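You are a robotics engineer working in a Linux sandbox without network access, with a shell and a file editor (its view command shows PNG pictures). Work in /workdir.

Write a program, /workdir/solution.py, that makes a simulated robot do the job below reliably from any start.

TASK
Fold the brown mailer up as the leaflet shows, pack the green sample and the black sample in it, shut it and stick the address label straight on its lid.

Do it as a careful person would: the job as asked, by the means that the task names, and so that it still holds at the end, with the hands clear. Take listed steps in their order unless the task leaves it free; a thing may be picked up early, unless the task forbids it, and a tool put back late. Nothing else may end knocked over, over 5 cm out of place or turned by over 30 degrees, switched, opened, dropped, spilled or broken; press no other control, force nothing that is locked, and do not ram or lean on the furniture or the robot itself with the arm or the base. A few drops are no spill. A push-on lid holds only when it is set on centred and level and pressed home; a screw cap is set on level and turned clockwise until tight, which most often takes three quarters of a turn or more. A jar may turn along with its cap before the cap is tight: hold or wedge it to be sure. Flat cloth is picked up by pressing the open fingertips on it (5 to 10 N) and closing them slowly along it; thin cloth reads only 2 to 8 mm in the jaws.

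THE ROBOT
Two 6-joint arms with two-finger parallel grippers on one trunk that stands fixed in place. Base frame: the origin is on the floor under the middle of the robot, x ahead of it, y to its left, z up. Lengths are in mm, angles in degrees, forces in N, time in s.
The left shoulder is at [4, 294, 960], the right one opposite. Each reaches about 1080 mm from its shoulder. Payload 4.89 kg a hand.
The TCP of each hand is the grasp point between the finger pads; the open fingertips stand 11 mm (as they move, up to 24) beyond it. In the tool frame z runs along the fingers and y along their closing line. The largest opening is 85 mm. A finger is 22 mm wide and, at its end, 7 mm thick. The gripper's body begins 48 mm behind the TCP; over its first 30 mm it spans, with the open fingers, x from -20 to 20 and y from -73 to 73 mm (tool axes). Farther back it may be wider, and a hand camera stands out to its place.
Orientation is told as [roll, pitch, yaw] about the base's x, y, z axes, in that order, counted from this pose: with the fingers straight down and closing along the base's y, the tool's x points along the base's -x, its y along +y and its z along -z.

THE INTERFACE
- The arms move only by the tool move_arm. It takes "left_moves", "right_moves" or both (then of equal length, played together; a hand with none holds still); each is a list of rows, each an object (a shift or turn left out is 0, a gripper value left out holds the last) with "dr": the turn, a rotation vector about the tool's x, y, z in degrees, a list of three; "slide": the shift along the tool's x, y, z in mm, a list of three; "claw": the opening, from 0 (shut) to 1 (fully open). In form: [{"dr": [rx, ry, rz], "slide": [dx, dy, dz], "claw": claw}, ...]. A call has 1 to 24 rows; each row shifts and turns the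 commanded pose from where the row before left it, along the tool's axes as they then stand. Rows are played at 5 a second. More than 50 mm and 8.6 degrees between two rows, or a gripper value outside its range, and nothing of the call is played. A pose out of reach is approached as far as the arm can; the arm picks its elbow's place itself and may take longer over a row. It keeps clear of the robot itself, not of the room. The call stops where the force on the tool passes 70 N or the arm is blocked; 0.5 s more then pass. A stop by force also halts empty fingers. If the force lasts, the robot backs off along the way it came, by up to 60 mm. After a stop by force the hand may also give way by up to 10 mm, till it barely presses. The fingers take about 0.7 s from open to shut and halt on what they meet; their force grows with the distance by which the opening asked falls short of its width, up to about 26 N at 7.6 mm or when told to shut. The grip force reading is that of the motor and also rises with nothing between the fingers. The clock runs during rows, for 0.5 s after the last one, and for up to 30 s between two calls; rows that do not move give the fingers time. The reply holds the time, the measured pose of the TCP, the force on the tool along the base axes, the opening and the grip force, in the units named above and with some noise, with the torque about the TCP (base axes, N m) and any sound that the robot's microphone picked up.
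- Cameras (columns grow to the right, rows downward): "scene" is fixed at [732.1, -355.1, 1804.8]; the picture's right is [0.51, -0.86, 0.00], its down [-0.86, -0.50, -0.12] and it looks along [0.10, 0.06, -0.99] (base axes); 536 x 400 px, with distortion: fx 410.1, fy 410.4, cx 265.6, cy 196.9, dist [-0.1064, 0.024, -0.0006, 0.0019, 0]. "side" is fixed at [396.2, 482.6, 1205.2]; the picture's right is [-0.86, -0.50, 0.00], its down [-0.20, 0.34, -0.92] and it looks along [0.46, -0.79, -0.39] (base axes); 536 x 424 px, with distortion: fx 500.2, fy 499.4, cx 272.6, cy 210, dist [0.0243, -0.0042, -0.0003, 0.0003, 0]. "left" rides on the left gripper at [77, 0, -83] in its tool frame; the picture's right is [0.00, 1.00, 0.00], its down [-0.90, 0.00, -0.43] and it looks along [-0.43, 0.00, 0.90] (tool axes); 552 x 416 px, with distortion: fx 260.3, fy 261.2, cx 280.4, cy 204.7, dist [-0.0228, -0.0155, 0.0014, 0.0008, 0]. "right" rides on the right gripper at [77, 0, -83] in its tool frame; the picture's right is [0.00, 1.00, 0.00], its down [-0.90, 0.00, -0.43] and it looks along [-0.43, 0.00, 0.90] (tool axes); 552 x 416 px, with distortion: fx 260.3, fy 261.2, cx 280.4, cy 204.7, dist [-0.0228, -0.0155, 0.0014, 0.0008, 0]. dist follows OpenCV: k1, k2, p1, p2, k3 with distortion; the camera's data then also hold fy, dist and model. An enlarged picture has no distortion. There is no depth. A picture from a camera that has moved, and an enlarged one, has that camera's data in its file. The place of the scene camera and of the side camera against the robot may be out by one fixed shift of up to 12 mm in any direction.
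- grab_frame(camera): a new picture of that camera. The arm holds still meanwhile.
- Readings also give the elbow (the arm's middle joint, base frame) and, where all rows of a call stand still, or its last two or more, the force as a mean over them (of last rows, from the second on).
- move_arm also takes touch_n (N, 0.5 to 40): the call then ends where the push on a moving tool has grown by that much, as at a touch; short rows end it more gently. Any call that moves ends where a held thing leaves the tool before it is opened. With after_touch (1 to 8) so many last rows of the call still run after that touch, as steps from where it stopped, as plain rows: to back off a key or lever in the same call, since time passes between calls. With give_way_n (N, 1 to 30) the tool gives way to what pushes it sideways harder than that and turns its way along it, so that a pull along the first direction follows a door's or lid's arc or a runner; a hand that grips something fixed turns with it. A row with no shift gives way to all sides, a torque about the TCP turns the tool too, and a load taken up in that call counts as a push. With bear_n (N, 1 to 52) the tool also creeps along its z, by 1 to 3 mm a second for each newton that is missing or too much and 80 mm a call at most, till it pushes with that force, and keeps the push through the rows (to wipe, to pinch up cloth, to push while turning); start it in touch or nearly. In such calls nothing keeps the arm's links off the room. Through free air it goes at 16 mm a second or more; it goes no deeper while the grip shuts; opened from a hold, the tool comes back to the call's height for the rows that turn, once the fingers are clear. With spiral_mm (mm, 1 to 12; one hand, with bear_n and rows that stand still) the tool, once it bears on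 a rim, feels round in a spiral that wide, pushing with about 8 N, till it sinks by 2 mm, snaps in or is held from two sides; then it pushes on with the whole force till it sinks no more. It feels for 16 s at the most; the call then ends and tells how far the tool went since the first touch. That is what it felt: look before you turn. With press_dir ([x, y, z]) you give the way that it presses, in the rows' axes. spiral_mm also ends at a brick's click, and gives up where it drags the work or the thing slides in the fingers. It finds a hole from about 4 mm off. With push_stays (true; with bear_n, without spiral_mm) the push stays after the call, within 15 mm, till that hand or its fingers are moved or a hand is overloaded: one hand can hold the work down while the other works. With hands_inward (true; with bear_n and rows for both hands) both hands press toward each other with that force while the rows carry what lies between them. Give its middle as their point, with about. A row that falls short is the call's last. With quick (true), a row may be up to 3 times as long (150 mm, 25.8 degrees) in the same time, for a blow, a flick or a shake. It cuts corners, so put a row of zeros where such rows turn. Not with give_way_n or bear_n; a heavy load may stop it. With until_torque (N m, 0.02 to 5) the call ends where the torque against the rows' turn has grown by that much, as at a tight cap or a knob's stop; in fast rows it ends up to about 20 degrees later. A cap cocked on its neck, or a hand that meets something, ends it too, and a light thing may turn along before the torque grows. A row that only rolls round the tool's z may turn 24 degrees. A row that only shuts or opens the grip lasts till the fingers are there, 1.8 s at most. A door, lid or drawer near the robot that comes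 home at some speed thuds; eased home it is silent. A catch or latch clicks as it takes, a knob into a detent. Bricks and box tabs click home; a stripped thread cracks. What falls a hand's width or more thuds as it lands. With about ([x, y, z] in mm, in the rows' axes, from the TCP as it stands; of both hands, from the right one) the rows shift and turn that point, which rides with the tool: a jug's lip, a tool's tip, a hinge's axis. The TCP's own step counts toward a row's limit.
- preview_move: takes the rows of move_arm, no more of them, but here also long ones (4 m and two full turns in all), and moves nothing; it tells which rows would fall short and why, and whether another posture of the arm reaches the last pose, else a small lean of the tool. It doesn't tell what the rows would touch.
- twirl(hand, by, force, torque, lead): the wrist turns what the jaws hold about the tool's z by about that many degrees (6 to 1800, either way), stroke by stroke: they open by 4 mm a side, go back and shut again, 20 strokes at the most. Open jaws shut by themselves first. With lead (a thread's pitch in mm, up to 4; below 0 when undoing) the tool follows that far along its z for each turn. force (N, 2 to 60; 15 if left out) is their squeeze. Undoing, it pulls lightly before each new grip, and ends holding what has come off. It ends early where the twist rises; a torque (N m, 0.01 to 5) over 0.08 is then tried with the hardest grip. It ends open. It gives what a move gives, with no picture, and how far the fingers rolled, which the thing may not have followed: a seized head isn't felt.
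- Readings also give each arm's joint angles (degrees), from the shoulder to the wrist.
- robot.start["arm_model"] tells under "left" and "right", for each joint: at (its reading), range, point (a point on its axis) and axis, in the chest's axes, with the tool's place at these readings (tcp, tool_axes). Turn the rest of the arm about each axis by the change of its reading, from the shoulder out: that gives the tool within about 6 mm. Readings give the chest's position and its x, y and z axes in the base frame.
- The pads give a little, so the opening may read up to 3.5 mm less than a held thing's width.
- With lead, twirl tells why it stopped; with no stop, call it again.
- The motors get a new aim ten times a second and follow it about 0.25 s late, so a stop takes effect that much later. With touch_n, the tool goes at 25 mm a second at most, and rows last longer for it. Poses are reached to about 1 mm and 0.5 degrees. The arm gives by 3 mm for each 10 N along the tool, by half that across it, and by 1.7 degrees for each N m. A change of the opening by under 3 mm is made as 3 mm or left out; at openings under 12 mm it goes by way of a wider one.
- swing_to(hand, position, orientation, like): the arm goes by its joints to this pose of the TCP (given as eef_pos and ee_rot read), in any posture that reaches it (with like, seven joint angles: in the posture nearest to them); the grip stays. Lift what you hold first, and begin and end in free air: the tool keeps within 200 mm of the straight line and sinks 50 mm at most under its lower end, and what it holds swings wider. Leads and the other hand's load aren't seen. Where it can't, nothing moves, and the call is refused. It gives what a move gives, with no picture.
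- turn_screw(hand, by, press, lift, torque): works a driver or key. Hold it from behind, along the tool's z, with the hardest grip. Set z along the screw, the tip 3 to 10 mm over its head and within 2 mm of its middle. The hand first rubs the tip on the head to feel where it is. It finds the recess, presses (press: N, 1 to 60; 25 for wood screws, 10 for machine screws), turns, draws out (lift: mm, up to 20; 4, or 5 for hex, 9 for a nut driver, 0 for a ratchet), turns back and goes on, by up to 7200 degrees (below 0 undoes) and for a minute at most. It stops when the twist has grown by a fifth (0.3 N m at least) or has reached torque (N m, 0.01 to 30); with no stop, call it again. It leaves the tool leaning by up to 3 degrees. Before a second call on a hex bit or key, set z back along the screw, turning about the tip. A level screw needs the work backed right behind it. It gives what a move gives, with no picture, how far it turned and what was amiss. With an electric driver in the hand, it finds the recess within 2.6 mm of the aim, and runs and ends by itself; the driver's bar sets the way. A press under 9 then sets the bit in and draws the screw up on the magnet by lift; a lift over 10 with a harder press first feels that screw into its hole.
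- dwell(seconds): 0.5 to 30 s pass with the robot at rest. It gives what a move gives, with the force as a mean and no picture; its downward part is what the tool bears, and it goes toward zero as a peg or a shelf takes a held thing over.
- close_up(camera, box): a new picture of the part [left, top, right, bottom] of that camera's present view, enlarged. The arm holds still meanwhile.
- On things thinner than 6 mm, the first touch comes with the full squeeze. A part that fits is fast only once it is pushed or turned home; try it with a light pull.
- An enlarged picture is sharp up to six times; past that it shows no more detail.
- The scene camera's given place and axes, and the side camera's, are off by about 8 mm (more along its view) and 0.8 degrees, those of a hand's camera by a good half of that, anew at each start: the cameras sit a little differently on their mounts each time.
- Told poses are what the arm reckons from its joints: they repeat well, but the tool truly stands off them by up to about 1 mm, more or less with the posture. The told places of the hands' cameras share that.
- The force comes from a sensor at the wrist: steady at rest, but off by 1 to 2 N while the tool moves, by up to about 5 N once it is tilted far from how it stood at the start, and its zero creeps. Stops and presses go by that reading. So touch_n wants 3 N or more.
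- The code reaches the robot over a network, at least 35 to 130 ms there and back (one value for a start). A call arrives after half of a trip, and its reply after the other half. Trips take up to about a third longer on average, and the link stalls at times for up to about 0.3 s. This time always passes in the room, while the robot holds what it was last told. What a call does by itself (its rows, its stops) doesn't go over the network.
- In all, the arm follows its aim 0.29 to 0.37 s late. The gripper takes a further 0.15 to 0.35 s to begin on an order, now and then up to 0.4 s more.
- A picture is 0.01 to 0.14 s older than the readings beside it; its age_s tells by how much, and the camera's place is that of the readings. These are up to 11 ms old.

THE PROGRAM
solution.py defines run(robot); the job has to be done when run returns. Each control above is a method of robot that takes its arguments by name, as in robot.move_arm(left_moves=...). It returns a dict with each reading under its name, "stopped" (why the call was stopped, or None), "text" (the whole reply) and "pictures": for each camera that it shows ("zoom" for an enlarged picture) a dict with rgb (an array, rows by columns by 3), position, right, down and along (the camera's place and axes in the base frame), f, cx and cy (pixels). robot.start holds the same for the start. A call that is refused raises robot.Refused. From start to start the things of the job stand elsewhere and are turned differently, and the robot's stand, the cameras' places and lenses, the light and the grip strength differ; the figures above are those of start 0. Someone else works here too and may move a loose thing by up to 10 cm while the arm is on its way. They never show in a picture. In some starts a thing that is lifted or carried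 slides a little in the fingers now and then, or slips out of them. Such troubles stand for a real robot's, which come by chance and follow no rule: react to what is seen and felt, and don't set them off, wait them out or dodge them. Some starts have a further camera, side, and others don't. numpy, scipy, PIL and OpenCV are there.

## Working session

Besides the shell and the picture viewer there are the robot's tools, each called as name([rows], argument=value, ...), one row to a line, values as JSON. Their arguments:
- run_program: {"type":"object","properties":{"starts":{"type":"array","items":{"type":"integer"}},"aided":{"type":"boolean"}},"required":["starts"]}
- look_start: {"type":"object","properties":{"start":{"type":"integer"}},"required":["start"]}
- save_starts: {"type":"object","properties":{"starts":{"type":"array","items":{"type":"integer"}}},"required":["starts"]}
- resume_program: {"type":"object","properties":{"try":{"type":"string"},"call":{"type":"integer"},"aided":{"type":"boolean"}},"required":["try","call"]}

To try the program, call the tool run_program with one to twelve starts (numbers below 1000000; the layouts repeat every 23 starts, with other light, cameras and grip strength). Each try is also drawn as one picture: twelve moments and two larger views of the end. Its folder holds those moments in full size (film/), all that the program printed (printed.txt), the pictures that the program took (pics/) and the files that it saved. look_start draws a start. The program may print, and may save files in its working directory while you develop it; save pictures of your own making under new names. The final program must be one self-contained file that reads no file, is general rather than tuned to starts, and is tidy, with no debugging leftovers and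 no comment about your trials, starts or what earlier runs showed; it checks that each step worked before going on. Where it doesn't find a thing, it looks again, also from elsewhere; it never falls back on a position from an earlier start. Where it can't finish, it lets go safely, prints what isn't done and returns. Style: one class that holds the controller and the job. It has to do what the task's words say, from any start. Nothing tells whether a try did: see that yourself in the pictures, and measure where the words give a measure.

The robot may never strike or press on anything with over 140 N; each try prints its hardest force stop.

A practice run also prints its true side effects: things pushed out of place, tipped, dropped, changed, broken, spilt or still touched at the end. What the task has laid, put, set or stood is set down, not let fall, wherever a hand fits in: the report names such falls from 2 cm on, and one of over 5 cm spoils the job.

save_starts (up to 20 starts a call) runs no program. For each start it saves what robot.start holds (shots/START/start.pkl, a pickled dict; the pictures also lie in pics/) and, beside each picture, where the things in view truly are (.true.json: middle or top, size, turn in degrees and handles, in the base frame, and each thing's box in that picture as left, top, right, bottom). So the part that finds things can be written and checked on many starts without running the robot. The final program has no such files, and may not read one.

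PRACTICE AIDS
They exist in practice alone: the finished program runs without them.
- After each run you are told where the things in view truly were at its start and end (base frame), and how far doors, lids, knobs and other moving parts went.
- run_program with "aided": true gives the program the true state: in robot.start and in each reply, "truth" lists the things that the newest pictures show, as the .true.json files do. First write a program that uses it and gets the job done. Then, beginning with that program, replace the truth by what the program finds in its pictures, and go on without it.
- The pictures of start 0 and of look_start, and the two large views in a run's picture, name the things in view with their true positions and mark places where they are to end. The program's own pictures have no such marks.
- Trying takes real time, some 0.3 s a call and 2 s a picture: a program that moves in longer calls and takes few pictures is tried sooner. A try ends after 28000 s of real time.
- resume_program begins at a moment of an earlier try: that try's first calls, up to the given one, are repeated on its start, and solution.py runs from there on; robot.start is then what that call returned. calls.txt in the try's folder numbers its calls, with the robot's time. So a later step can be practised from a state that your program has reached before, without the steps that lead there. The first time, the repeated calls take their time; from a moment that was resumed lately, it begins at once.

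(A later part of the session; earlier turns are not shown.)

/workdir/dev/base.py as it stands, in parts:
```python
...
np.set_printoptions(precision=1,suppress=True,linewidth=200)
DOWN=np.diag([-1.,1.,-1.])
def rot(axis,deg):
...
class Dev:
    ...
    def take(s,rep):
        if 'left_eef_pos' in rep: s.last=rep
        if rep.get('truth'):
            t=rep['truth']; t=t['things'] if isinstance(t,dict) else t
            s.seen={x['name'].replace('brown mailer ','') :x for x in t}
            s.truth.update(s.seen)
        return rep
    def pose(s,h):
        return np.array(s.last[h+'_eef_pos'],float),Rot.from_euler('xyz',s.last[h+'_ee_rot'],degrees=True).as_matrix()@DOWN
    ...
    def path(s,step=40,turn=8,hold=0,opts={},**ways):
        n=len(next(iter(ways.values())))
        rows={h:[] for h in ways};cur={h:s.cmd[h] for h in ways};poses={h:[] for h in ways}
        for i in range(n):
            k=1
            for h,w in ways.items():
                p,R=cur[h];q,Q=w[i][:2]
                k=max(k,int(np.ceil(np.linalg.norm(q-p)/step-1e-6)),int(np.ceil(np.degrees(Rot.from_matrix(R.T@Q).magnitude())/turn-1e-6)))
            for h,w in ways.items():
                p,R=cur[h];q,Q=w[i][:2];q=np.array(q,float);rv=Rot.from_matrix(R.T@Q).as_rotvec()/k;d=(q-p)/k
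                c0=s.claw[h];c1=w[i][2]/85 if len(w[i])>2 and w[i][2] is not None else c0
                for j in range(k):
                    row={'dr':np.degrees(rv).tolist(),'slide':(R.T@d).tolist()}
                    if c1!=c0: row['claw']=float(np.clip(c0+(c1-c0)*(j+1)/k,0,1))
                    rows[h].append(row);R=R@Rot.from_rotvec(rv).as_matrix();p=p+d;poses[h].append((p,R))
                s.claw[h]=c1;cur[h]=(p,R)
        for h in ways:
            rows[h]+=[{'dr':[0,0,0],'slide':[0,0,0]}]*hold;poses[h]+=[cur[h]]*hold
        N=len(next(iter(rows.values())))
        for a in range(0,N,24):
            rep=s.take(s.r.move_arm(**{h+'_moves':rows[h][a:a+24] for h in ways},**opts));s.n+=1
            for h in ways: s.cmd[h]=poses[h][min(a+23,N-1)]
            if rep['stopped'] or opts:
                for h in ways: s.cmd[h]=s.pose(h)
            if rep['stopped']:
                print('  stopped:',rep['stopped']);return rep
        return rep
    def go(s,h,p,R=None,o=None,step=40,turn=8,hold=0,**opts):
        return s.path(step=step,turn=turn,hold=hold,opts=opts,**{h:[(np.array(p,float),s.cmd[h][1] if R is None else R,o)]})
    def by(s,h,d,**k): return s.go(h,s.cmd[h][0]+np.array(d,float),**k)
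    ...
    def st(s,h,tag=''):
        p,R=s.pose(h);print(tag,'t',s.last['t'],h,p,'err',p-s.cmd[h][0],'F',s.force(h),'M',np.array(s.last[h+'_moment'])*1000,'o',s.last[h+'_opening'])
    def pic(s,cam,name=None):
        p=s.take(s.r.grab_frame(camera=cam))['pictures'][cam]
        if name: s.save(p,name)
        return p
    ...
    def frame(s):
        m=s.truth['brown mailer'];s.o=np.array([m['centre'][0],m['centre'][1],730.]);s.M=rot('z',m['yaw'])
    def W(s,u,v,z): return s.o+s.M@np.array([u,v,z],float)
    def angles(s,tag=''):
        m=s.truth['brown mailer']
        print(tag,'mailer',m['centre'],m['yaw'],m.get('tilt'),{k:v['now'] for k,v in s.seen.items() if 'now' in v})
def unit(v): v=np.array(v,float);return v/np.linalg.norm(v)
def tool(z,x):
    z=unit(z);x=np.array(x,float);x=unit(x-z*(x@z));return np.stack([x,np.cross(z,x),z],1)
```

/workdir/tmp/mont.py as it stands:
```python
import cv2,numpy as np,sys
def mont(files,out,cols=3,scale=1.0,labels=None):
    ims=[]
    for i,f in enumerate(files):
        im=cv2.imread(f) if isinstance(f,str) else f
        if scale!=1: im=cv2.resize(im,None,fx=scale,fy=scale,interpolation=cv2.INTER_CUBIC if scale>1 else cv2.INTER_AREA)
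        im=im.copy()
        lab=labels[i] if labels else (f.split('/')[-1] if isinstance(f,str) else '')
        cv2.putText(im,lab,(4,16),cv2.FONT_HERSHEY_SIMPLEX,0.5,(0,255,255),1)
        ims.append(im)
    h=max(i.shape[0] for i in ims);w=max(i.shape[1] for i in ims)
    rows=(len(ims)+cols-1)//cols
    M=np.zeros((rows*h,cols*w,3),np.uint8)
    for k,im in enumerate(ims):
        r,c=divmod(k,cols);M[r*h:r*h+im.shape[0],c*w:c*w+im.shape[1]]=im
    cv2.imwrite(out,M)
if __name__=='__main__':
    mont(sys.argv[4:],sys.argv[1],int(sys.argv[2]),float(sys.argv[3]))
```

View /workdir/tmp/a.png

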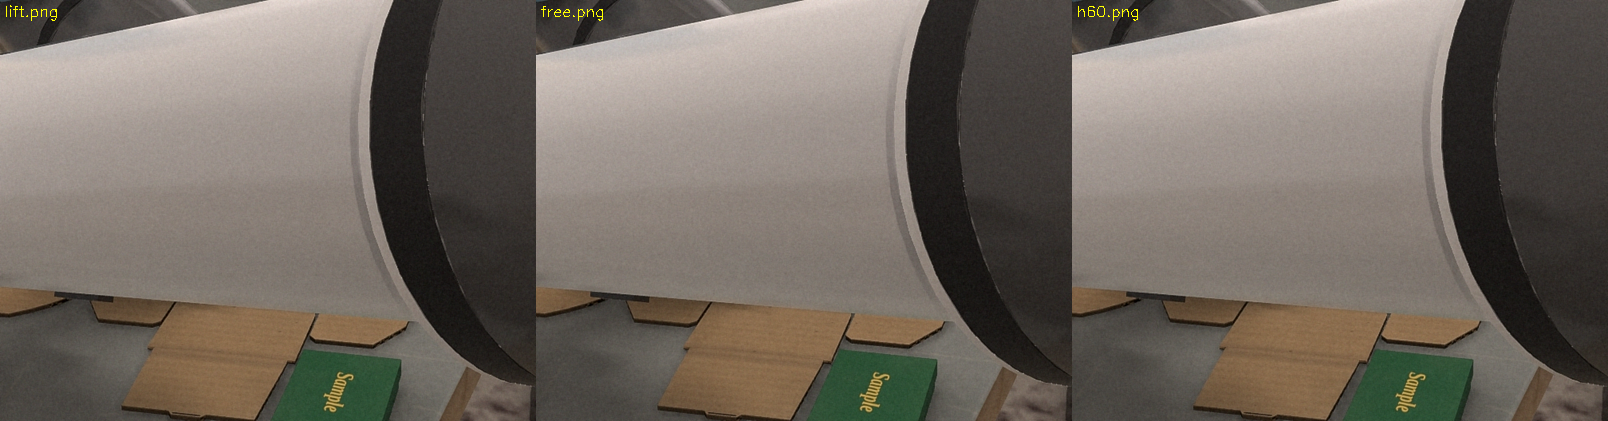

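```bash
cd /workdir; python3 - <<'E'
s=open('dev/base.py').read()
s=s.replace("DOWN=np.diag","""import builtins
_log=open('log.txt','w')
def print(*a): builtins.print(*a,file=_log,flush=True)
DOWN=np.diag""",1)
s=s.replace("print('  stopped:',rep['stopped'])","print('  stopped:',rep['stopped'][:90])")
s=s.replace("""{k:v['now'] for k,v in s.seen.items() if 'now' in v})""","""{''.join(w[0] for w in k.split()).upper()+('t' if k.endswith('top') else ''):v['now'] for k,v in sorted(s.seen.items()) if 'now' in v and abs(v['now'])>.5},len(s.seen))""")
open('dev/base.py','w').write(s)
E
cat > dev/e2.py <<'E'
def run(robot):
    s=Dev(robot);s.frame();M=s.M
    RL=M@tool([np.sin(np.radians(35)),0,-np.cos(np.radians(35))],[-1,0,0])
    s.go('left',s.pose('left')[0],RL)
    RR=M@tool([0,0,-1],[0,-1,0])
    def T(u,v,z): return s.W(u,v,z+24)
    U=35
    s.go('left',[805.1,-241.3,751.5+7.4-7],RL,hold=2);s.st('left')
    s.go('right',T(U,-116,0.5),RR,hold=1);s.st('right')
    for v in (-114,-113,-112,-111,-110.5): s.go('right',T(U,v,0.5),hold=2);s.st('right',str(v))
    L=59
    def at(a): return -41.5-L*np.cos(np.radians(a))-11, 0.5+L*np.sin(np.radians(a))
    s.path(step=3,right=[(T(U,at(a)[0]+1.2,at(a)[1]),RR) for a in (3,6,9,12,15,20,25,30)]);s.st('right','lift')
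    s.angles('nopic')
    s.pic('right','lift');s.angles('held')
    s.by('right',M@[0,-15,0],hold=2);s.angles('free')
    s.go('right',T(U,-118,1));
    for a in (60,90,120,145):
        r=np.radians(min(a,90))
        if a<=90:
            way=[(T(U,-41.5-11-1.5,30),RR)] if a==90 else [(T(U,-41.5-11-59*np.cos(r)-1.3,18),RR)]
            way=[(T(U,-105,3),RR)]+way
        else:
            way=[(T(U,-85,15),RR),(T(U,-54,45),RR)]+[(T(U,-41.5-11-47*np.cos(np.radians(b))-1.5*np.sin(np.radians(b)),1.5+47*np.sin(np.radians(b))-1.5*np.cos(np.radians(b))),RR) for b in range(100,a+1,5)]
        s.path(step=10,right=way,hold=3);s.st('right',str(a));s.pic('right','h%d'%a);s.angles('held')
        s.path(step=10,right=way[::-1][1:])
        s.go('right',T(U,-118,10),step=10,hold=2);s.pic('right','f%d'%a);s.angles('free')
    robot.dwell(seconds=5);s.pic('right');s.angles('later')
E
cat dev/base.py dev/e2.py > solution.py; cat runs/005_start11/calls.txt | head -12
```

```text
1 3.1 s move_arm
2 4.2 s move_arm
3 5.9 s move_arm
4 7.2 s move_arm
5 9.3 s move_arm
6 10.6 s move_arm
7 11.8 s move_arm
8 13.2 s move_arm
9 17.1 s move_arm
10 17.2 s close_up
11 18.5 s move_arm
12 18.6 s grab_frame
```

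resume_program(try="runs/005_start11", call=6, aided=true)

```text
start 11: the program ran to its end; ended at 65 s after 34 calls; force stops 0; side effects: ml mailer back is still touched; picture: runs/006_start11/film.png
truly, at the start (base frame, mm): brown mailer middle [754.0, -308.0, 731.0], turned -82.0 degrees; green sample middle [649.0, -127.0, 738.0], turned 98.0 degrees; brown mailer inside top [757.0, -308.0, 733.0], turned -82.0 degrees; black sample middle [887.0, -84.0, 738.0], turned -21.0 degrees; address label middle [742.0, -653.0, 806.0], turned -73.0 degrees; brown mailer left inner wall middle [728.0, -133.0, 731.0], turned to -0.0 degrees (shut 90.0, open 0.0); brown mailer right front ear middle [699.0, -415.0, 731.0], turned to -0.0 degrees (shut 90.0, open 0.0); brown mailer left wall top middle [732.0, -164.0, 731.0], turned to -0.0 degrees (shut 90.0, open 0.0); brown mailer left front ear middle [671.0, -222.0, 731.0], turned to -0.0 degrees (shut 90.0, open 0.0); brown mailer front wall middle [684.0, -319.0, 731.0], turned to 0.0 degrees (shut 90.0, open 0.0); brown mailer left outer wall middle [737.0, -197.0, 731.0], turned to -0.0 degrees (shut 90.0, open 0.0); brown mailer right outer wall middle [770.0, -420.0, 731.0], turned to -0.0 degrees (shut 90.0, open 0.0); brown mailer right wall top middle [775.0, -453.0, 731.0], turned to -0.0 degrees (shut 90.0, open 0.0); brown mailer right inner wall middle [779.0, -484.0, 731.0], turned to -0.0 degrees (shut 90.0, open 0.0); brown mailer left back ear middle [808.0, -202.0, 731.0], turned to 0.0 degrees (shut 90.0, open 0.0); label feeder middle [803.0, -635.0, 767.0], turned -73.0 degrees
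truly, at the end (base frame, mm): brown mailer middle [769.0, -311.0, 732.0], turned -74.0 degrees; green sample middle [649.0, -127.0, 738.0], turned 98.0 degrees; brown mailer inside top [773.0, -310.0, 733.0], turned -74.0 degrees; black sample middle [887.0, -84.0, 738.0], turned -21.0 degrees; address label middle [742.0, -653.0, 806.0], turned -73.0 degrees; brown mailer left back ear middle [810.0, -198.0, 732.0], turned to 0.6 degrees (shut 90.0, open 0.0); brown mailer back wall middle [838.0, -292.0, 731.0], turned to 0.1 degrees (shut 90.0, open 0.0); brown mailer front wall middle [701.0, -330.0, 732.0], turned to 0.8 degrees (shut 90.0, open 0.0); brown mailer left outer wall middle [739.0, -202.0, 732.0], turned to 0.8 degrees (shut 90.0, open 0.0); brown mailer left lid wing middle [878.0, -184.0, 732.0], turned to 0.3 degrees (shut 90.0, open 0.0); brown mailer lid middle [904.0, -273.0, 732.0], turned to 0.1 degrees (shut 90.0, open 0.0); brown mailer left wall top middle [730.0, -170.0, 732.0], turned to -0.0 degrees (shut 90.0, open 0.0); brown mailer right front ear middle [729.0, -423.0, 732.0], turned to -0.0 degrees (shut 90.0, open 0.0); brown mailer left front ear middle [676.0, -235.0, 732.0], turned to -0.0 degrees (shut 90.0, open 0.0); brown mailer left inner wall middle [721.0, -140.0, 733.0], turned to -0.0 degrees (shut 90.0, open 0.0); brown mailer right back ear middle [862.0, -386.0, 732.0], turned to 0.5 degrees (shut 90.0, open 0.0)
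truly, parts that move: brown mailer left inner wall turns from 90 (shut) to 0 (open) degrees: -0 at the start, -0 to -0 on the way, -0 at the end; brown mailer right front ear turns from 90 (shut) to 0 (open) degrees: -0 at the start, -0 to -0 on the way, -0 at the end; brown mailer left wall top turns from 90 (shut) to 0 (open) degrees: -0 at the start, -0 to -0 on the way, -0 at the end; brown mailer left front ear turns from 90 (shut) to 0 (open) degrees: -0 at the start, -0 to -0 on the way, -0 at the end; brown mailer front wall turns from 90 (shut) to 0 (open) degrees: 0 at the start, 0 to 4.7 on the way, 0.8 at the end; brown mailer left outer wall turns from 90 (shut) to 0 (open) degrees: -0 at the start, -0 to 1.4 on the way, 0.8 at the end; brown mailer right outer wall turns from 90 (shut) to 0 (open) degrees: -0 at the start, -0 to 1 on the way, 0.5 at the end; brown mailer right wall top turns from 90 (shut) to 0 (open) degrees: -0 at the start, -0 to -0 on the way, -0 at the end
```

```bash
cd /workdir/runs/006_start11; cat log.txt | cut -c1-150 | head -20;  python3 ../../tmp/mont.py ../../tmp/a.png 3 1 lift.png h60.png f60.png
```

```text
 t 12.8 left [ 805.4 -241.5  758.1] err [ 0.3 -0.2  6.2] F [-4.8  4.2 19.8] M [ -30.  280. -110.] o 0.0
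 t 13.9 right [ 644.  -359.5  754.8] err [0.  0.3 0.3] F [-1.4  0.5  1.2] M [ -80. -170.    0.] o 0.0
-114 t 15.3 right [ 646.3 -359.8  754.6] err [ 0.3 -0.3  0.1] F [-2.1  0.6  2.2] M [ -60. -170.   10.] o 0.0
-113 t 16.6 right [ 647.1 -359.5  754.6] err [ 0.1 -0.1  0.1] F [-1.2 -0.3  2.3] M [-80. -80.   0.] o 0.0
-112 t 17.9 right [ 647.9 -359.2  754.8] err [-0.1  0.   0.3] F [-1.1 -0.3  1.7] M [-10. -60.  10.] o 0.0
-111 t 19.2 right [ 649.3 -359.1  754.8] err [0.3 0.  0.3] F [-1.5  1.2  1.8] M [-10. -30.   0.] o 0.0
-110.5 t 20.7 right [ 649.5 -359.2  754.7] err [ 0.1 -0.2  0.2] F [-3.8 -0.3  2.5] M [-80.   0.   0.] o 0.0
lift t 24.7 right [ 654.8 -359.8  783.3] err [-2.7 -1.9 -0.7] F [-9.  -5.7  1.1] M [-40. 120. -50.] o 0.0
nopic mailer [757.0, -309.0, 738.0] -81.0 9 {'BW': 9.4, 'FW': 4.7, 'LOW': 1.4, 'ROW': 1.0} 16
held mailer [757.0, -309.0, 738.0] -81.0 9 {'BW': 9.4, 'FW': 4.7, 'LOW': 1.4, 'ROW': 1.0} 16
free mailer [756.0, -309.0, 732.0] -81.0 0 {'LOW': 0.6} 16
60 t 29.4 right [ 676.6 -354.8  772.1] err [0.2 0.5 0.1] F [-0.8 -0.4  0.1] M [  50. -110.    0.] o 0.0
held mailer [770.0, -309.0, 732.0] -75.0 0 {'FW': 0.8, 'LBE': 0.6, 'LOW': 0.8} 16
free mailer [770.0, -310.0, 732.0] -75.0 0 {'FW': 0.8, 'LBE': 0.6, 'LOW': 0.8} 16
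90 t 35.4 right [ 706.  -351.1  784.4] err [0.6 0.1 0.4] F [-0.9  1.5  0.6] M [-220. -110.    0.] o 0.0
held mailer [770.0, -310.0, 732.0] -75.0 0 {'FW': 0.8, 'LBE': 0.6, 'LOW': 0.8} 16
free mailer [770.0, -310.0, 732.0] -75.0 0 {'FW': 0.8, 'LBE': 0.6, 'LOW': 0.8} 16
120 t 43.1 right [ 729.4 -347.9  796.8] err [ 0.5 -0.  -0.2] F [-1.1  0.7  0.7] M [-100. -140.   10.] o 0.0
held mailer [769.0, -310.0, 732.0] -75.0 0 {'FW': 0.8, 'LBE': 0.6, 'LOW': 0.8} 16
free mailer [769.0, -310.0, 732.0] -75.0 0 {'FW': 0.8, 'LBE': 0.6, 'LOW': 0.8} 16
```

View /workdir/tmp/a.png

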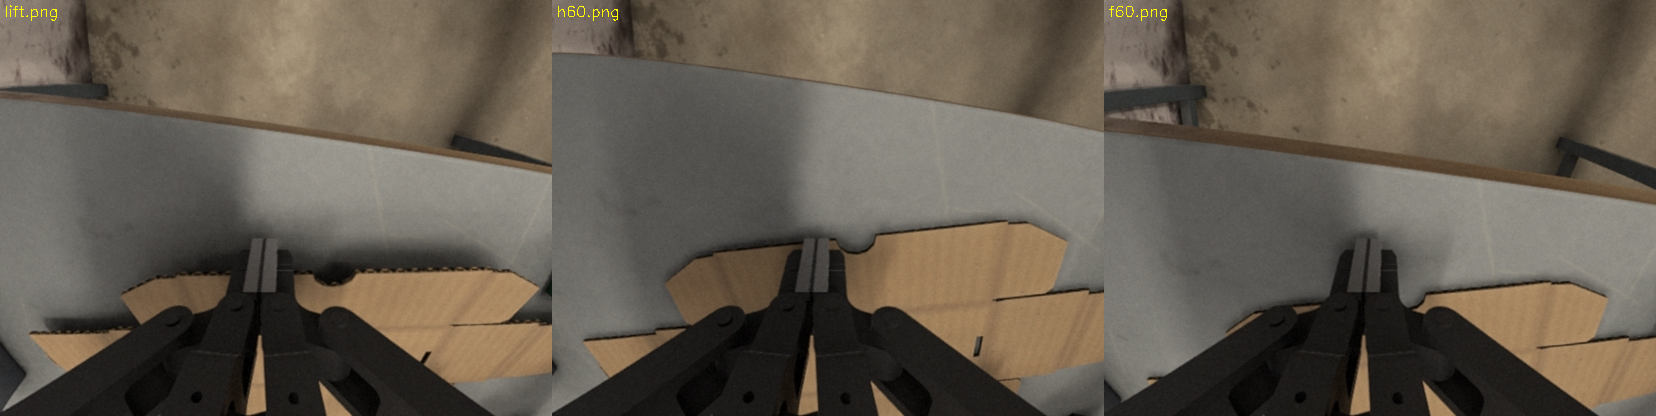

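```bash
cd /workdir; cat > dev/e2.py <<'E'
def run(robot):
    s=Dev(robot);s.frame();M=s.M
    RL=M@tool([np.sin(np.radians(35)),-0.15,-np.cos(np.radians(35))],[-1,0,0])
    def tipL(u,v,z): return s.W(u,v,z)-RL[:,2]*24
    s.go('left',tipL(-45,25,60),RL,o=0)
    s.go('left',tipL(-45,25,16))
    s.go('left',tipL(-45,25,-3),step=5,hold=2);s.st('left')
    RR=M@tool([0,0,-1],[0,-1,0])
    def T(u,v,z): return s.W(u,v,z+24)
    U=40
    s.go('right',T(U,-116,40),RR,o=0)
    s.go('right',T(U,-116,0.7),RR,hold=1);s.st('right')
    s.go('right',T(U,-110,0.7),hold=2);s.st('right')
    L=59
    def at(a): return -41.5-L*np.cos(np.radians(a))-11, 0.5+L*np.sin(np.radians(a))
    s.path(step=3,right=[(T(U,at(a)[0]+1.5,at(a)[1]),RR) for a in (3,6,9,12,15,20,25,30)]);s.st('right','lift')
    s.pic('right','lift');s.angles('held')
    for a in (60,90,120,145):
        r=np.radians(min(a,90))
        if a==60: way=[(T(U,-41.5-11-59*np.cos(r)-1.3,30),RR)]
        elif a==90: way=[(T(U,-112,3),RR),(T(U,-90,10),RR),(T(U,-41.5-11-1.5,30),RR)]
        else:
            way=[(T(U,-112,3),RR),(T(U,-85,15),RR),(T(U,-54,45),RR)]+[(T(U,-41.5-11-47*np.cos(np.radians(b))-1.5*np.sin(np.radians(b)),1.5+47*np.sin(np.radians(b))-1.5*np.cos(np.radians(b))),RR) for b in range(100,a+1,5)]
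        s.path(step=10,right=way,hold=4);s.st('right',str(a));s.angles('held')
        if a==120: s.pic('right','h%d'%a)
        if a>90: s.path(step=10,right=way[::-1][1:-2])
        s.go('right',T(U,-118,20),step=10,hold=4);s.st('right');s.angles('free')
    s.take(robot.dwell(seconds=10));s.pic('right','end');s.angles('later')
E
cat dev/base.py dev/e2.py > solution.py
```

```text
(no output)
```

run_program(starts=[11], aided=true)

```text
start 11: the program ran to its end; ended at 57 s after 21 calls; force stops 0; side effects: ml mailer is still touched; picture: runs/007_start11/film.png
truly, at the start (base frame, mm): brown mailer middle [754.0, -308.0, 731.0], turned -82.0 degrees; green sample middle [649.0, -127.0, 738.0], turned 98.0 degrees; brown mailer inside top [757.0, -308.0, 733.0], turned -82.0 degrees; black sample middle [887.0, -84.0, 738.0], turned -21.0 degrees; address label middle [742.0, -653.0, 806.0], turned -73.0 degrees; brown mailer left inner wall middle [728.0, -133.0, 731.0], turned to -0.0 degrees (shut 90.0, open 0.0); brown mailer right front ear middle [699.0, -415.0, 731.0], turned to -0.0 degrees (shut 90.0, open 0.0); brown mailer left wall top middle [732.0, -164.0, 731.0], turned to -0.0 degrees (shut 90.0, open 0.0); brown mailer left front ear middle [671.0, -222.0, 731.0], turned to -0.0 degrees (shut 90.0, open 0.0); brown mailer front wall middle [684.0, -319.0, 731.0], turned to 0.0 degrees (shut 90.0, open 0.0); brown mailer left outer wall middle [737.0, -197.0, 731.0], turned to -0.0 degrees (shut 90.0, open 0.0); brown mailer right outer wall middle [770.0, -420.0, 731.0], turned to -0.0 degrees (shut 90.0, open 0.0); brown mailer right wall top middle [775.0, -453.0, 731.0], turned to -0.0 degrees (shut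 90.0, open 0.0); brown mailer right inner wall middle [779.0, -484.0, 731.0], turned to -0.0 degrees (shut 90.0, open 0.0); brown mailer left back ear middle [808.0, -202.0, 731.0], turned to 0.0 degrees (shut 90.0, open 0.0); label feeder middle [803.0, -635.0, 767.0], turned -73.0 degrees
truly, at the end (base frame, mm): brown mailer middle [757.0, -309.0, 731.0], turned -80.0 degrees; green sample middle [649.0, -127.0, 738.0], turned 98.0 degrees; brown mailer inside top [761.0, -309.0, 733.0], turned -80.0 degrees; black sample middle [887.0, -84.0, 738.0], turned -21.0 degrees; address label middle [742.0, -653.0, 806.0], turned -73.0 degrees; brown mailer left back ear middle [809.0, -202.0, 732.0], turned to 0.1 degrees (shut 90.0, open 0.0); brown mailer left outer wall middle [738.0, -198.0, 732.0], turned to 0.1 degrees (shut 90.0, open 0.0); brown mailer front wall middle [687.0, -321.0, 732.0], turned to 0.9 degrees (shut 90.0, open 0.0); brown mailer back wall middle [827.0, -298.0, 731.0], turned to 0.0 degrees (shut 90.0, open 0.0); brown mailer right front ear middle [705.0, -417.0, 732.0], turned to 0.0 degrees (shut 90.0, open 0.0); brown mailer left wall top middle [732.0, -166.0, 732.0], turned to -0.0 degrees (shut 90.0, open 0.0); brown mailer left front ear middle [672.0, -225.0, 732.0], turned to 0.0 degrees (shut 90.0, open 0.0); brown mailer left lid wing middle [879.0, -194.0, 731.0], turned to 0.0 degrees (shut 90.0, open 0.0); brown mailer left inner wall middle [727.0, -134.0, 732.0], turned to -0.0 degrees (shut 90.0, open 0.0); brown mailer lid middle [895.0, -286.0, 732.0], turned to -0.0 degrees (shut 90.0, open 0.0); brown mailer right outer wall middle [776.0, -421.0, 732.0], turned to 0.1 degrees (shut 90.0, open 0.0)
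truly, parts that move: brown mailer left inner wall turns from 90 (shut) to 0 (open) degrees: -0 at the start, -0 to -0 on the way, -0 at the end; brown mailer right front ear turns from 90 (shut) to 0 (open) degrees: -0 at the start, -0 to -0 on the way, 0 at the end; brown mailer left wall top turns from 90 (shut) to 0 (open) degrees: -0 at the start, -0 to -0 on the way, -0 at the end; brown mailer left front ear turns from 90 (shut) to 0 (open) degrees: -0 at the start, -0 to -0 on the way, 0 at the end; brown mailer front wall turns from 90 (shut) to 0 (open) degrees: 0 at the start, 0 to 1 on the way, 0.9 at the end; brown mailer left outer wall turns from 90 (shut) to 0 (open) degrees: -0 at the start, -0 to 0.1 on the way, 0.1 at the end; brown mailer right outer wall turns from 90 (shut) to 0 (open) degrees: -0 at the start, -0 to 0.2 on the way, 0.1 at the end; brown mailer right wall top turns from 90 (shut) to 0 (open) degrees: -0 at the start, -0 to -0 on the way, -0 at the end
```

```bash
cd /workdir/runs/007_start11; cat log.txt | cut -c1-150 | head -30
```

```text
 t 5.9 left [ 774.3 -245.2  758. ] err [ 0.2  0.8 11.6] F [-4.5  3.5 17.9] M [-10. 280. -90.] o 0.0
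 t 10.2 right [ 644.9 -364.3  755.5] err [ 0.2 -0.5  0.8] F [-0.6  0.3  0.9] M [-50. -80.   0.] o 0.0
 t 11.5 right [ 650.3 -363.8  755.1] err [-0.3 -0.9  0.4] F [-3.3 -0.6 -0.5] M [-200.  -60.    0.] o 0.0
lift t 15.2 right [ 658.9 -362.   784.2] err [ 0.4 -0.2  0.2] F [-1.8 -0.2  0.5] M [  30. -260.    0.] o 0.0
held mailer [755.0, -309.0, 731.0] -81.0 0 {'FW': 0.9} 16
60 t 17.3 right [ 677.4 -359.1  784.6] err [0.3 0.1 0.6] F [-1.6  0.3  0.1] M [ -50. -230.    0.] o 0.0
held mailer [755.0, -309.0, 731.0] -81.0 0 {'FW': 0.9} 16
 t 19.6 right [ 643.3 -364.3  774.1] err [ 0.6 -0.3  0.1] F [-0.2  0.6  1.5] M [-90. -20.   0.] o 0.0
free mailer [755.0, -309.0, 731.0] -81.0 0 {'FW': 0.9} 16
90 t 23.1 right [ 706.1 -356.1  784.8] err [ 0.  -1.   0.8] F [-1.1  0.3  1.3] M [ -50. -150.    0.] o 0.0
held mailer [756.0, -309.0, 731.0] -80.0 0 {'FW': 1.0} 16
 t 26.0 right [ 643.9 -364.2  774.3] err [ 1.2 -0.2  0.3] F [0.  0.3 0.5] M [-20.   0.   0.] o 0.0
free mailer [757.0, -309.0, 731.0] -80.0 0 {'FW': 1.0} 16
120 t 30.5 right [ 730.2 -352.6  797.5] err [ 0.6 -0.8  0.5] F [-0.4 -0.1  0.2] M [  0. -50.   0.] o 0.0
held mailer [757.0, -309.0, 731.0] -80.0 0 {'FW': 1.0} 16
 t 35.4 right [ 644.4 -363.8  774. ] err [ 1.7  0.2 -0. ] F [ 0.1 -0.2  0.8] M [30. 20.  0.] o 0.0
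free mailer [757.0, -309.0, 731.0] -80.0 0 {'FW': 1.0} 16
145 t 41.0 right [ 745.8 -350.1  783.8] err [ 0.9 -0.4  0.1] F [-1.9 -0.1  0.7] M [  10. -260.    0.] o 0.0
held mailer [757.0, -309.0, 731.0] -80.0 0 {'FW': 1.0} 16
 t 46.6 right [ 644.4 -364.3  774.2] err [ 1.7 -0.3  0.2] F [-0.6  0.4  0.7] M [-60. -80.   0.] o 0.0
free mailer [757.0, -309.0, 731.0] -80.0 0 {'FW': 0.9} 16
later mailer [757.0, -309.0, 731.0] -80.0 0 {'FW': 0.9} 16
```

```bash
cd /workdir; cat > dev/e2.py <<'E'
def run(robot):
    s=Dev(robot);s.frame();M=s.M
    RL=M@tool([np.sin(np.radians(35)),-0.15,-np.cos(np.radians(35))],[-1,0,0])
    def tipL(u,v,z): return s.W(u,v,z)-RL[:,2]*24
    s.go('left',tipL(-40,25,60),RL,o=0)
    s.go('left',tipL(-40,25,16))
    s.go('left',tipL(-40,25,-6),step=5,hold=2);s.st('left')
    RR=M@tool([0,0,-1],[0,-1,0])
    def T(u,v,z): return s.W(u,v,z+24)
    U=-45
    s.go('right',T(U,-116,40),RR,o=0)
    s.go('right',T(U,-116,0.3),RR,hold=1);s.st('right')
    s.go('right',T(U,-108.5,0.3),hold=2);s.st('right')
    L=59
    def at(a): return -41.5-L*np.cos(np.radians(a))-11, 0.5+L*np.sin(np.radians(a))
    for a in (3,8,15,22,30):
        s.path(step=2,hold=1,right=[(T(U,at(a)[0]+3,at(a)[1]),RR)]);s.st('right','lift');s.angles()
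    s.go('right',T(U,-90,30),step=5);s.angles()
    U=40
    s.go('right',T(U,-90,25),step=15);s.angles()
    for a in (60,90,120,145):
        r=np.radians(min(a,90))
        if a==60: way=[(T(U,-41.5-11-59*np.cos(r)-1.3,30),RR)]
        elif a==90: way=[(T(U,-112,3),RR),(T(U,-90,10),RR),(T(U,-41.5-11-1.5,30),RR)]
        else:
            way=[(T(U,-112,3),RR),(T(U,-85,15),RR),(T(U,-54,45),RR)]+[(T(U,-41.5-11-47*np.cos(np.radians(b))-1.5*np.sin(np.radians(b)),1.5+47*np.sin(np.radians(b))-1.5*np.cos(np.radians(b))),RR) for b in range(100,a+1,5)]
        s.path(step=10,right=way,hold=4);s.st('right',str(a));s.angles('held')
        if s.truth['front wall']['now']<20: return
        if a==120: s.pic('right','h%d'%a)
        if a>90: s.path(step=10,right=way[::-1][1:-2])
        s.go('right',T(U,-118,8),step=10,hold=4);s.st('right');s.angles('free')
    s.take(robot.dwell(seconds=10));s.pic('right','end');s.angles('later')
E
cat dev/base.py dev/e2.py > solution.py
```

```text
(no output)
```

run_program(starts=[11], aided=true)

```text
start 11: the program ran to its end; ended at 25 s after 14 calls; force stops 0; side effects: ml mailer is still touched; picture: runs/008_start11/film.png
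truly, at the start (base frame, mm): brown mailer middle [754.0, -308.0, 731.0], turned -82.0 degrees; green sample middle [649.0, -127.0, 738.0], turned 98.0 degrees; brown mailer inside top [757.0, -308.0, 733.0], turned -82.0 degrees; black sample middle [887.0, -84.0, 738.0], turned -21.0 degrees; address label middle [742.0, -653.0, 806.0], turned -73.0 degrees; brown mailer left inner wall middle [728.0, -133.0, 731.0], turned to -0.0 degrees (shut 90.0, open 0.0); brown mailer right front ear middle [699.0, -415.0, 731.0], turned to -0.0 degrees (shut 90.0, open 0.0); brown mailer left wall top middle [732.0, -164.0, 731.0], turned to -0.0 degrees (shut 90.0, open 0.0); brown mailer left front ear middle [671.0, -222.0, 731.0], turned to -0.0 degrees (shut 90.0, open 0.0); brown mailer front wall middle [684.0, -319.0, 731.0], turned to 0.0 degrees (shut 90.0, open 0.0); brown mailer left outer wall middle [737.0, -197.0, 731.0], turned to -0.0 degrees (shut 90.0, open 0.0); brown mailer right outer wall middle [770.0, -420.0, 731.0], turned to -0.0 degrees (shut 90.0, open 0.0); brown mailer right wall top middle [775.0, -453.0, 731.0], turned to -0.0 degrees (shut 90.0, open 0.0); brown mailer right inner wall middle [779.0, -484.0, 731.0], turned to -0.0 degrees (shut 90.0, open 0.0); brown mailer left back ear middle [808.0, -202.0, 731.0], turned to 0.0 degrees (shut 90.0, open 0.0); label feeder middle [803.0, -635.0, 767.0], turned -73.0 degrees
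truly, at the end (base frame, mm): brown mailer middle [755.0, -309.0, 731.0], turned -82.0 degrees; green sample middle [649.0, -127.0, 738.0], turned 98.0 degrees; brown mailer inside top [759.0, -308.0, 733.0], turned -82.0 degrees; black sample middle [887.0, -84.0, 738.0], turned -21.0 degrees; address label middle [742.0, -653.0, 806.0], turned -73.0 degrees; brown mailer left back ear middle [810.0, -202.0, 732.0], turned to 0.1 degrees (shut 90.0, open 0.0); brown mailer front wall middle [685.0, -319.0, 732.0], turned to -0.0 degrees (shut 90.0, open 0.0); brown mailer left outer wall middle [739.0, -197.0, 732.0], turned to 0.1 degrees (shut 90.0, open 0.0); brown mailer back wall middle [826.0, -299.0, 732.0], turned to 0.2 degrees (shut 90.0, open 0.0); brown mailer right front ear middle [701.0, -415.0, 732.0], turned to -0.0 degrees (shut 90.0, open 0.0); brown mailer left wall top middle [735.0, -164.0, 732.0], turned to -0.0 degrees (shut 90.0, open 0.0); brown mailer left front ear middle [673.0, -222.0, 731.0], turned to 0.0 degrees (shut 90.0, open 0.0); brown mailer left lid wing middle [880.0, -197.0, 732.0], turned to 0.0 degrees (shut 90.0, open 0.0); brown mailer right outer wall middle [771.0, -421.0, 732.0], turned to 0.1 degrees (shut 90.0, open 0.0); brown mailer lid middle [894.0, -289.0, 732.0], turned to -0.0 degrees (shut 90.0, open 0.0); brown mailer left inner wall middle [730.0, -133.0, 732.0], turned to -0.0 degrees (shut 90.0, open 0.0)
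truly, parts that move: brown mailer left inner wall turns from 90 (shut) to 0 (open) degrees: -0 at the start, -0 to -0 on the way, -0 at the end; brown mailer right front ear turns from 90 (shut) to 0 (open) degrees: -0 at the start, -0 to -0 on the way, -0 at the end; brown mailer left wall top turns from 90 (shut) to 0 (open) degrees: -0 at the start, -0 to -0 on the way, -0 at the end; brown mailer left front ear turns from 90 (shut) to 0 (open) degrees: -0 at the start, -0 to -0 on the way, 0 at the end; brown mailer front wall turns from 90 (shut) to 0 (open) degrees: 0 at the start, 0 to 5.6 on the way, -0 at the end; brown mailer left outer wall turns from 90 (shut) to 0 (open) degrees: -0 at the start, -0 to 0.1 on the way, 0.1 at the end; brown mailer right outer wall turns from 90 (shut) to 0 (open) degrees: -0 at the start, -0 to 0.1 on the way, 0.1 at the end; brown mailer right wall top turns from 90 (shut) to 0 (open) degrees: -0 at the start, -0 to -0 on the way, -0 at the end
```

```bash
cd /workdir/runs/008_start11; cat log.txt | cut -c1-150 | head -40
```

```text
 t 6.1 left [ 775.1 -250.7  758. ] err [ 0.3  0.2 14.6] F [-5.7  4.3 22. ] M [ -10.  360. -120.] o 0.0
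 t 10.6 right [ 633.1 -279.9  754.9] err [ 0.2 -0.3  0.6] F [ 0.1 -0.1  1.3] M [   0. -110.    0.] o 0.0
 t 11.9 right [ 638.1 -279.7  754.7] err [-2.2 -1.2  0.4] F [-7.2 -1.6  3.8] M [-40.  50. -10.] o 0.0
lift t 13.2 right [ 638.3 -279.5  756.2] err [-2.1 -1.  -1.4] F [-5.5 -1.5 -0.5] M [-70.  60. -10.] o 0.0
 mailer [754.0, -309.0, 731.0] -82.0 0 {'FW': 1.4} 16
lift t 14.8 right [ 638.9 -279.5  760.6] err [-2.  -1.  -2.1] F [-5.2 -0.6 -1. ] M [-150.   20.  -20.] o 0.0
 mailer [755.0, -309.0, 731.0] -82.0 0 {'FW': 5.6} 16
lift t 16.6 right [ 643.  -278.9  769.7] err [ 0.7 -0.6 -0.1] F [ 0.3 -0.5  0. ] M [ 70.  50. -10.] o 0.0
 mailer [755.0, -309.0, 731.0] -82.0 0 {} 16
lift t 18.3 right [ 645.5 -278.2  776.1] err [ 1.  -0.3 -0.5] F [-0.3  0.   0. ] M [  0. -40. -10.] o 0.0
 mailer [755.0, -309.0, 731.0] -82.0 0 {} 16
lift t 20.2 right [ 649.2 -278.   783.7] err [ 1.1 -0.6 -0.3] F [-0.3  0.6  0.8] M [-90. -50.   0.] o 0.0
 mailer [755.0, -309.0, 731.0] -82.0 0 {} 16
 mailer [755.0, -309.0, 731.0] -82.0 0 {} 16
 mailer [755.0, -309.0, 731.0] -82.0 0 {} 16
60 t 25.2 right [ 677.6 -360.   784.2] err [ 0.5 -0.8  0.2] F [-1.   0.3  0.4] M [ -50. -150.    0.] o 0.0
held mailer [755.0, -309.0, 731.0] -82.0 0 {} 16
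```

```bash
cd /workdir; python3 - <<'E'
s=open('dev/e2.py').read()
s=s.replace("tipL(-40,25,-6),step=5","tipL(-40,25,-17),step=5")
s=s.replace("s.go('right',T(U,-116,0.3),RR,hold=1)","s.go('right',T(U,-116,-0.5),RR,hold=1)")
s=s.replace("T(U,-108.5,0.3)","T(U,-105,-0.5)")
s=s.replace("for a in (3,8,15,22,30):","for a in (4,10,15,22,30):")
s=s.replace("(T(U,at(a)[0]+3,at(a)[1]),RR)","(T(U,at(a)[0]+6.5*np.cos(np.radians(a)),at(a)[1]-1-6.5*np.sin(np.radians(a))),RR)")
s=s.replace("""    s.go('right',T(U,-90,30),step=5);s.angles()
    U=40
    s.go('right',T(U,-90,25),step=15);s.angles()
""","""    for a in (40,50):
        s.path(step=2,hold=1,right=[(T(U,at(a)[0]+6.5*np.cos(np.radians(a)),at(a)[1]-1-6.5*np.sin(np.radians(a))),RR)]);s.st('right','lift');s.angles()
    s.go('right',T(U,-125,30),step=15);s.angles('free')
    U=40
    s.go('right',T(U,-120,2),step=15);s.angles()
    s.go('right',T(U,-100,3),step=5);s.angles()
""")
open('dev/e2.py','w').write(s)
E
cat dev/base.py dev/e2.py > solution.py
```

```text
(no output)
```

run_program(starts=[11], aided=true)

```text
start 11: the program ran to its end; ended at 72 s after 29 calls; force stops 0; side effects: ml mailer is still touched; picture: runs/009_start11/film.png
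truly, at the start (base frame, mm): brown mailer middle [754.0, -308.0, 731.0], turned -82.0 degrees; green sample middle [649.0, -127.0, 738.0], turned 98.0 degrees; brown mailer inside top [757.0, -308.0, 733.0], turned -82.0 degrees; black sample middle [887.0, -84.0, 738.0], turned -21.0 degrees; address label middle [742.0, -653.0, 806.0], turned -73.0 degrees; brown mailer left inner wall middle [728.0, -133.0, 731.0], turned to -0.0 degrees (shut 90.0, open 0.0); brown mailer right front ear middle [699.0, -415.0, 731.0], turned to -0.0 degrees (shut 90.0, open 0.0); brown mailer left wall top middle [732.0, -164.0, 731.0], turned to -0.0 degrees (shut 90.0, open 0.0); brown mailer left front ear middle [671.0, -222.0, 731.0], turned to -0.0 degrees (shut 90.0, open 0.0); brown mailer front wall middle [684.0, -319.0, 731.0], turned to 0.0 degrees (shut 90.0, open 0.0); brown mailer left outer wall middle [737.0, -197.0, 731.0], turned to -0.0 degrees (shut 90.0, open 0.0); brown mailer right outer wall middle [770.0, -420.0, 731.0], turned to -0.0 degrees (shut 90.0, open 0.0); brown mailer right wall top middle [775.0, -453.0, 731.0], turned to -0.0 degrees (shut 90.0, open 0.0); brown mailer right inner wall middle [779.0, -484.0, 731.0], turned to -0.0 degrees (shut 90.0, open 0.0); brown mailer left back ear middle [808.0, -202.0, 731.0], turned to 0.0 degrees (shut 90.0, open 0.0); label feeder middle [803.0, -635.0, 767.0], turned -73.0 degrees
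truly, at the end (base frame, mm): brown mailer middle [763.0, -309.0, 731.0], turned -78.0 degrees; green sample middle [649.0, -127.0, 738.0], turned 98.0 degrees; brown mailer inside top [767.0, -309.0, 733.0], turned -78.0 degrees; black sample middle [887.0, -84.0, 738.0], turned -21.0 degrees; address label middle [742.0, -653.0, 806.0], turned -73.0 degrees; brown mailer left back ear middle [811.0, -200.0, 732.0], turned to 0.1 degrees (shut 90.0, open 0.0); brown mailer left outer wall middle [740.0, -199.0, 732.0], turned to 0.3 degrees (shut 90.0, open 0.0); brown mailer back wall middle [833.0, -295.0, 732.0], turned to 0.2 degrees (shut 90.0, open 0.0); brown mailer front wall middle [713.0, -320.0, 759.0], turned to 70.8 degrees (shut 90.0, open 0.0); brown mailer left front ear middle [693.0, -224.0, 758.0], turned to -0.4 degrees (shut 90.0, open 0.0); brown mailer left wall top middle [733.0, -167.0, 732.0], turned to -0.0 degrees (shut 90.0, open 0.0); brown mailer right front ear middle [733.0, -415.0, 758.0], turned to -0.4 degrees (shut 90.0, open 0.0); brown mailer left lid wing middle [880.0, -190.0, 732.0], turned to -0.0 degrees (shut 90.0, open 0.0); brown mailer lid middle [900.0, -281.0, 732.0], turned to -0.2 degrees (shut 90.0, open 0.0); brown mailer left inner wall middle [727.0, -135.0, 732.0], turned to -0.0 degrees (shut 90.0, open 0.0); brown mailer right outer wall middle [786.0, -420.0, 732.0], turned to 0.2 degrees (shut 90.0, open 0.0)
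truly, parts that move: brown mailer left inner wall turns from 90 (shut) to 0 (open) degrees: -0 at the start, -0 to -0 on the way, -0 at the end; brown mailer right front ear turns from 90 (shut) to 0 (open) degrees: -0 at the start, -0.4 to -0 on the way, -0.4 at the end; brown mailer left wall top turns from 90 (shut) to 0 (open) degrees: -0 at the start, -0 to -0 on the way, -0 at the end; brown mailer left front ear turns from 90 (shut) to 0 (open) degrees: -0 at the start, -0.4 to -0 on the way, -0.4 at the end; brown mailer front wall turns from 90 (shut) to 0 (open) degrees: 0 at the start, 0 to 134.4 on the way, 70.8 at the end; brown mailer left outer wall turns from 90 (shut) to 0 (open) degrees: -0 at the start, -0 to 0.7 on the way, 0.3 at the end; brown mailer right outer wall turns from 90 (shut) to 0 (open) degrees: -0 at the start, -0 to 0.8 on the way, 0.2 at the end; brown mailer right wall top turns from 90 (shut) to 0 (open) degrees: -0 at the start, -0.2 to -0 on the way, -0.2 at the end
```

```bash
cd /workdir/runs/009_start11; cat log.txt | cut -c1-150 | head -50
```

```text
 t 6.5 left [ 774.9 -250.5  757.7] err [ 0.1  0.4 25.3] F [-10.7   7.6  39.6] M [-100.  540. -150.] o 0.0
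 t 11.2 right [ 633.3 -280.3  754.6] err [ 0.4 -0.7  1.1] F [-0.9  1.1  3.5] M [ -70. -140.   20.] o 0.0
 t 12.5 right [ 639.4 -279.4  754.9] err [-4.4 -1.3  1.4] F [-15.6  -2.5   7.2] M [-50. 100. -10.] o 0.0
lift t 13.9 right [ 640.1 -279.3  754.9] err [-3.8 -1.3 -2.3] F [-13.   -3.7   0.2] M [-10. 170. -20.] o 0.0
 mailer [756.0, -309.0, 731.0] -82.0 0 {} 16
lift t 15.4 right [ 640.4 -279.   760.6] err [-4.1 -1.1 -2. ] F [-12.   -1.6  -0.6] M [-40. 100.   0.] o 0.0
 mailer [756.0, -309.0, 731.0] -82.0 0 {'FW': 5.6} 16
lift t 16.9 right [ 641.5 -278.9  764.7] err [-4.  -1.1 -2.4] F [-13.2  -3.4  -0.9] M [-70. 190. -20.] o 0.0
 mailer [756.0, -309.0, 731.0] -82.0 0 {'FW': 9.7} 16
lift t 18.6 right [ 642.8 -278.8  769.8] err [-4.7 -1.3 -3.4] F [-13.9  -1.4  -0.3] M [-150.  120.  -10.] o 0.0
 mailer [757.0, -309.0, 731.0] -82.0 0 {'FW': 14.7} 16
lift t 20.3 right [ 646.  -278.6  777.8] err [-4.7 -1.5 -2. ] F [-15.8  -1.3   1.8] M [-180.  270.  -10.] o 0.0
 mailer [757.0, -309.0, 731.0] -82.0 0 {'FW': 23.0} 16
lift t 22.2 right [ 651.  -277.6  787.4] err [-4.9 -1.3  0.2] F [-17.4  -2.    6.6] M [-110.  360.    0.] o 0.0
 mailer [757.0, -309.0, 731.0] -82.0 0 {'FW': 33.3} 16
lift t 24.2 right [ 657.9 -276.7  796.3] err [-4.4 -1.3  2.6] F [-17.   -1.8  10.8] M [-60. 120.   0.] o 0.0
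 mailer [758.0, -309.0, 731.0] -82.0 0 {'FW': 44.5} 16
free mailer [758.0, -309.0, 731.0] -82.0 0 {'FW': 18.3} 16
 mailer [758.0, -309.0, 731.0] -82.0 0 {'FW': 18.2} 16
 mailer [758.0, -309.0, 731.0] -82.0 0 {'FW': 19.4} 16
60 t 31.4 right [ 676.1 -360.6  783.7] err [-1.  -1.4 -0.3] F [-5.3 -3.4  1.5] M [-30. -30. -20.] o 0.0
held mailer [759.0, -309.0, 731.0] -81.0 0 {'FW': 51.3} 16
 t 33.9 right [ 642.4 -364.8  761.6] err [-0.3 -0.8 -0.4] F [0.2 0.2 1.2] M [-20.  30.  10.] o 0.0
free mailer [759.0, -309.0, 731.0] -81.0 0 {'FW': 23.9} 16
90 t 37.2 right [ 705.5 -355.8  783.2] err [-0.6 -0.7 -0.8] F [-3.4  0.3  1.4] M [ -20. -130.   10.] o 0.0
held mailer [763.0, -309.0, 731.0] -78.0 0 {'FW': 77.8, 'LOW': 0.7, 'ROW': 0.8} 16
 t 40.2 right [ 643.1 -364.8  761.4] err [ 0.4 -0.8 -0.6] F [-0.1  0.4  0.1] M [-50. -10.  20.] o 0.0
free mailer [763.0, -309.0, 731.0] -78.0 0 {'FW': 38.7, 'LOW': 0.7, 'ROW': 0.7} 16
120 t 44.5 right [ 729.8 -352.8  797.9] err [ 0.2 -1.   0.9] F [-4.5  0.9  2.1] M [ -80. -150.   20.] o 0.0
held mailer [763.0, -309.0, 731.0] -78.0 0 {'FW': 106.0, 'LOW': 0.7, 'ROW': 0.7} 16
 t 49.6 right [ 643.5 -365.2  761.5] err [ 0.8 -1.2 -0.5] F [-1.  -0.3  0.4] M [  50. -140.   10.] o 0.0
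free mailer [763.0, -309.0, 731.0] -78.0 0 {'FW': 55.0, 'LOW': 0.7, 'ROW': 0.7} 16
145 t 54.9 right [ 745.4 -349.9  785.1] err [ 0.5 -0.2  1.4] F [-1.8  0.7  4.5] M [-120.  -20.   10.] o 0.0
held mailer [763.0, -309.0, 731.0] -78.0 0 {'FW': 134.4} 16
 t 60.7 right [ 643.6 -364.9  761.6] err [ 0.9 -0.9 -0.4] F [-1.3 -0.6  0. ] M [  90. -190.    0.] o 0.0
free mailer [763.0, -309.0, 731.0] -78.0 0 {'FW': 70.8} 16
later mailer [763.0, -309.0, 731.0] -78.0 0 {'FW': 70.8} 16
```

```bash
cd /workdir; cat > dev/tools.py <<'E'
import cv2,numpy as np,pickle,json,sys
sys.path.insert(0,'/workdir/tmp')
from mont import mont
def proj(p,X):
    d=np.atleast_2d(X)-p['position'];c=np.stack([d@p['right'],d@p['down'],d@p['along']],1)
    x=c[:,0]/c[:,2];y=c[:,1]/c[:,2];k1,k2,p1,p2,k3=p.get('dist',np.zeros(5));r=x*x+y*y
    g=1+k1*r+k2*r*r+k3*r**3
    xd=x*g+2*p1*x*y+p2*(r+2*x*x);yd=y*g+p1*(r+2*y*y)+2*p2*x*y
    return np.stack([p['f']*xd+p['cx'],p.get('fy',p['f'])*yd+p['cy']],1)
def rect(p,o,a,b,n,m):
    I,J=np.meshgrid(np.arange(n),np.arange(m),indexing='ij')
    X=np.array(o,float)+I[...,None]*np.array(a,float)+J[...,None]*np.array(b,float)
    uv=proj(p,X.reshape(-1,3)).reshape(n,m,2).astype(np.float32)
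    return cv2.remap(np.ascontiguousarray(p['rgb'][:,:,::-1]),uv[...,0],uv[...,1],cv2.INTER_LINEAR)
def truth(s):
    T={}
    for c in ['scene','side','left','right']:
        for t in json.load(open(f'/workdir/shots/{s}/pics/000_{c}.true.json'))['things']: T[t['name']]=t
    return T
E
python3 - <<'E'
import sys;sys.path.insert(0,'/workdir/dev')
from tools import *
ims=[]
for s in range(23):
    d=pickle.load(open(f'/workdir/shots/{s}/start.pkl','rb'))
    im=rect(d['pictures']['scene'],[1400,400,730],[-4,0,0],[0,-4,0],230,400)
    for x in range(600,1400,200): cv2.line(im,(0,(1400-x)//4),(400,(1400-x)//4),(0,255,255),1)
    for y in (200,0,-200,-800): cv2.line(im,((400-y)//4,0),((400-y)//4,230),(255,255,0) if y else (0,0,255),1)
    cv2.circle(im,((400-420)//4,(1400-60)//4),927//4,(0,255,0),1);cv2.circle(im,((400+420)//4,(1400-60)//4),927//4,(255,0,255),1)
    ims.append(im)
mont(ims,'/workdir/tmp/a.png',4,1,[str(i) for i in range(23)])
E
```

```text
(no output)
```

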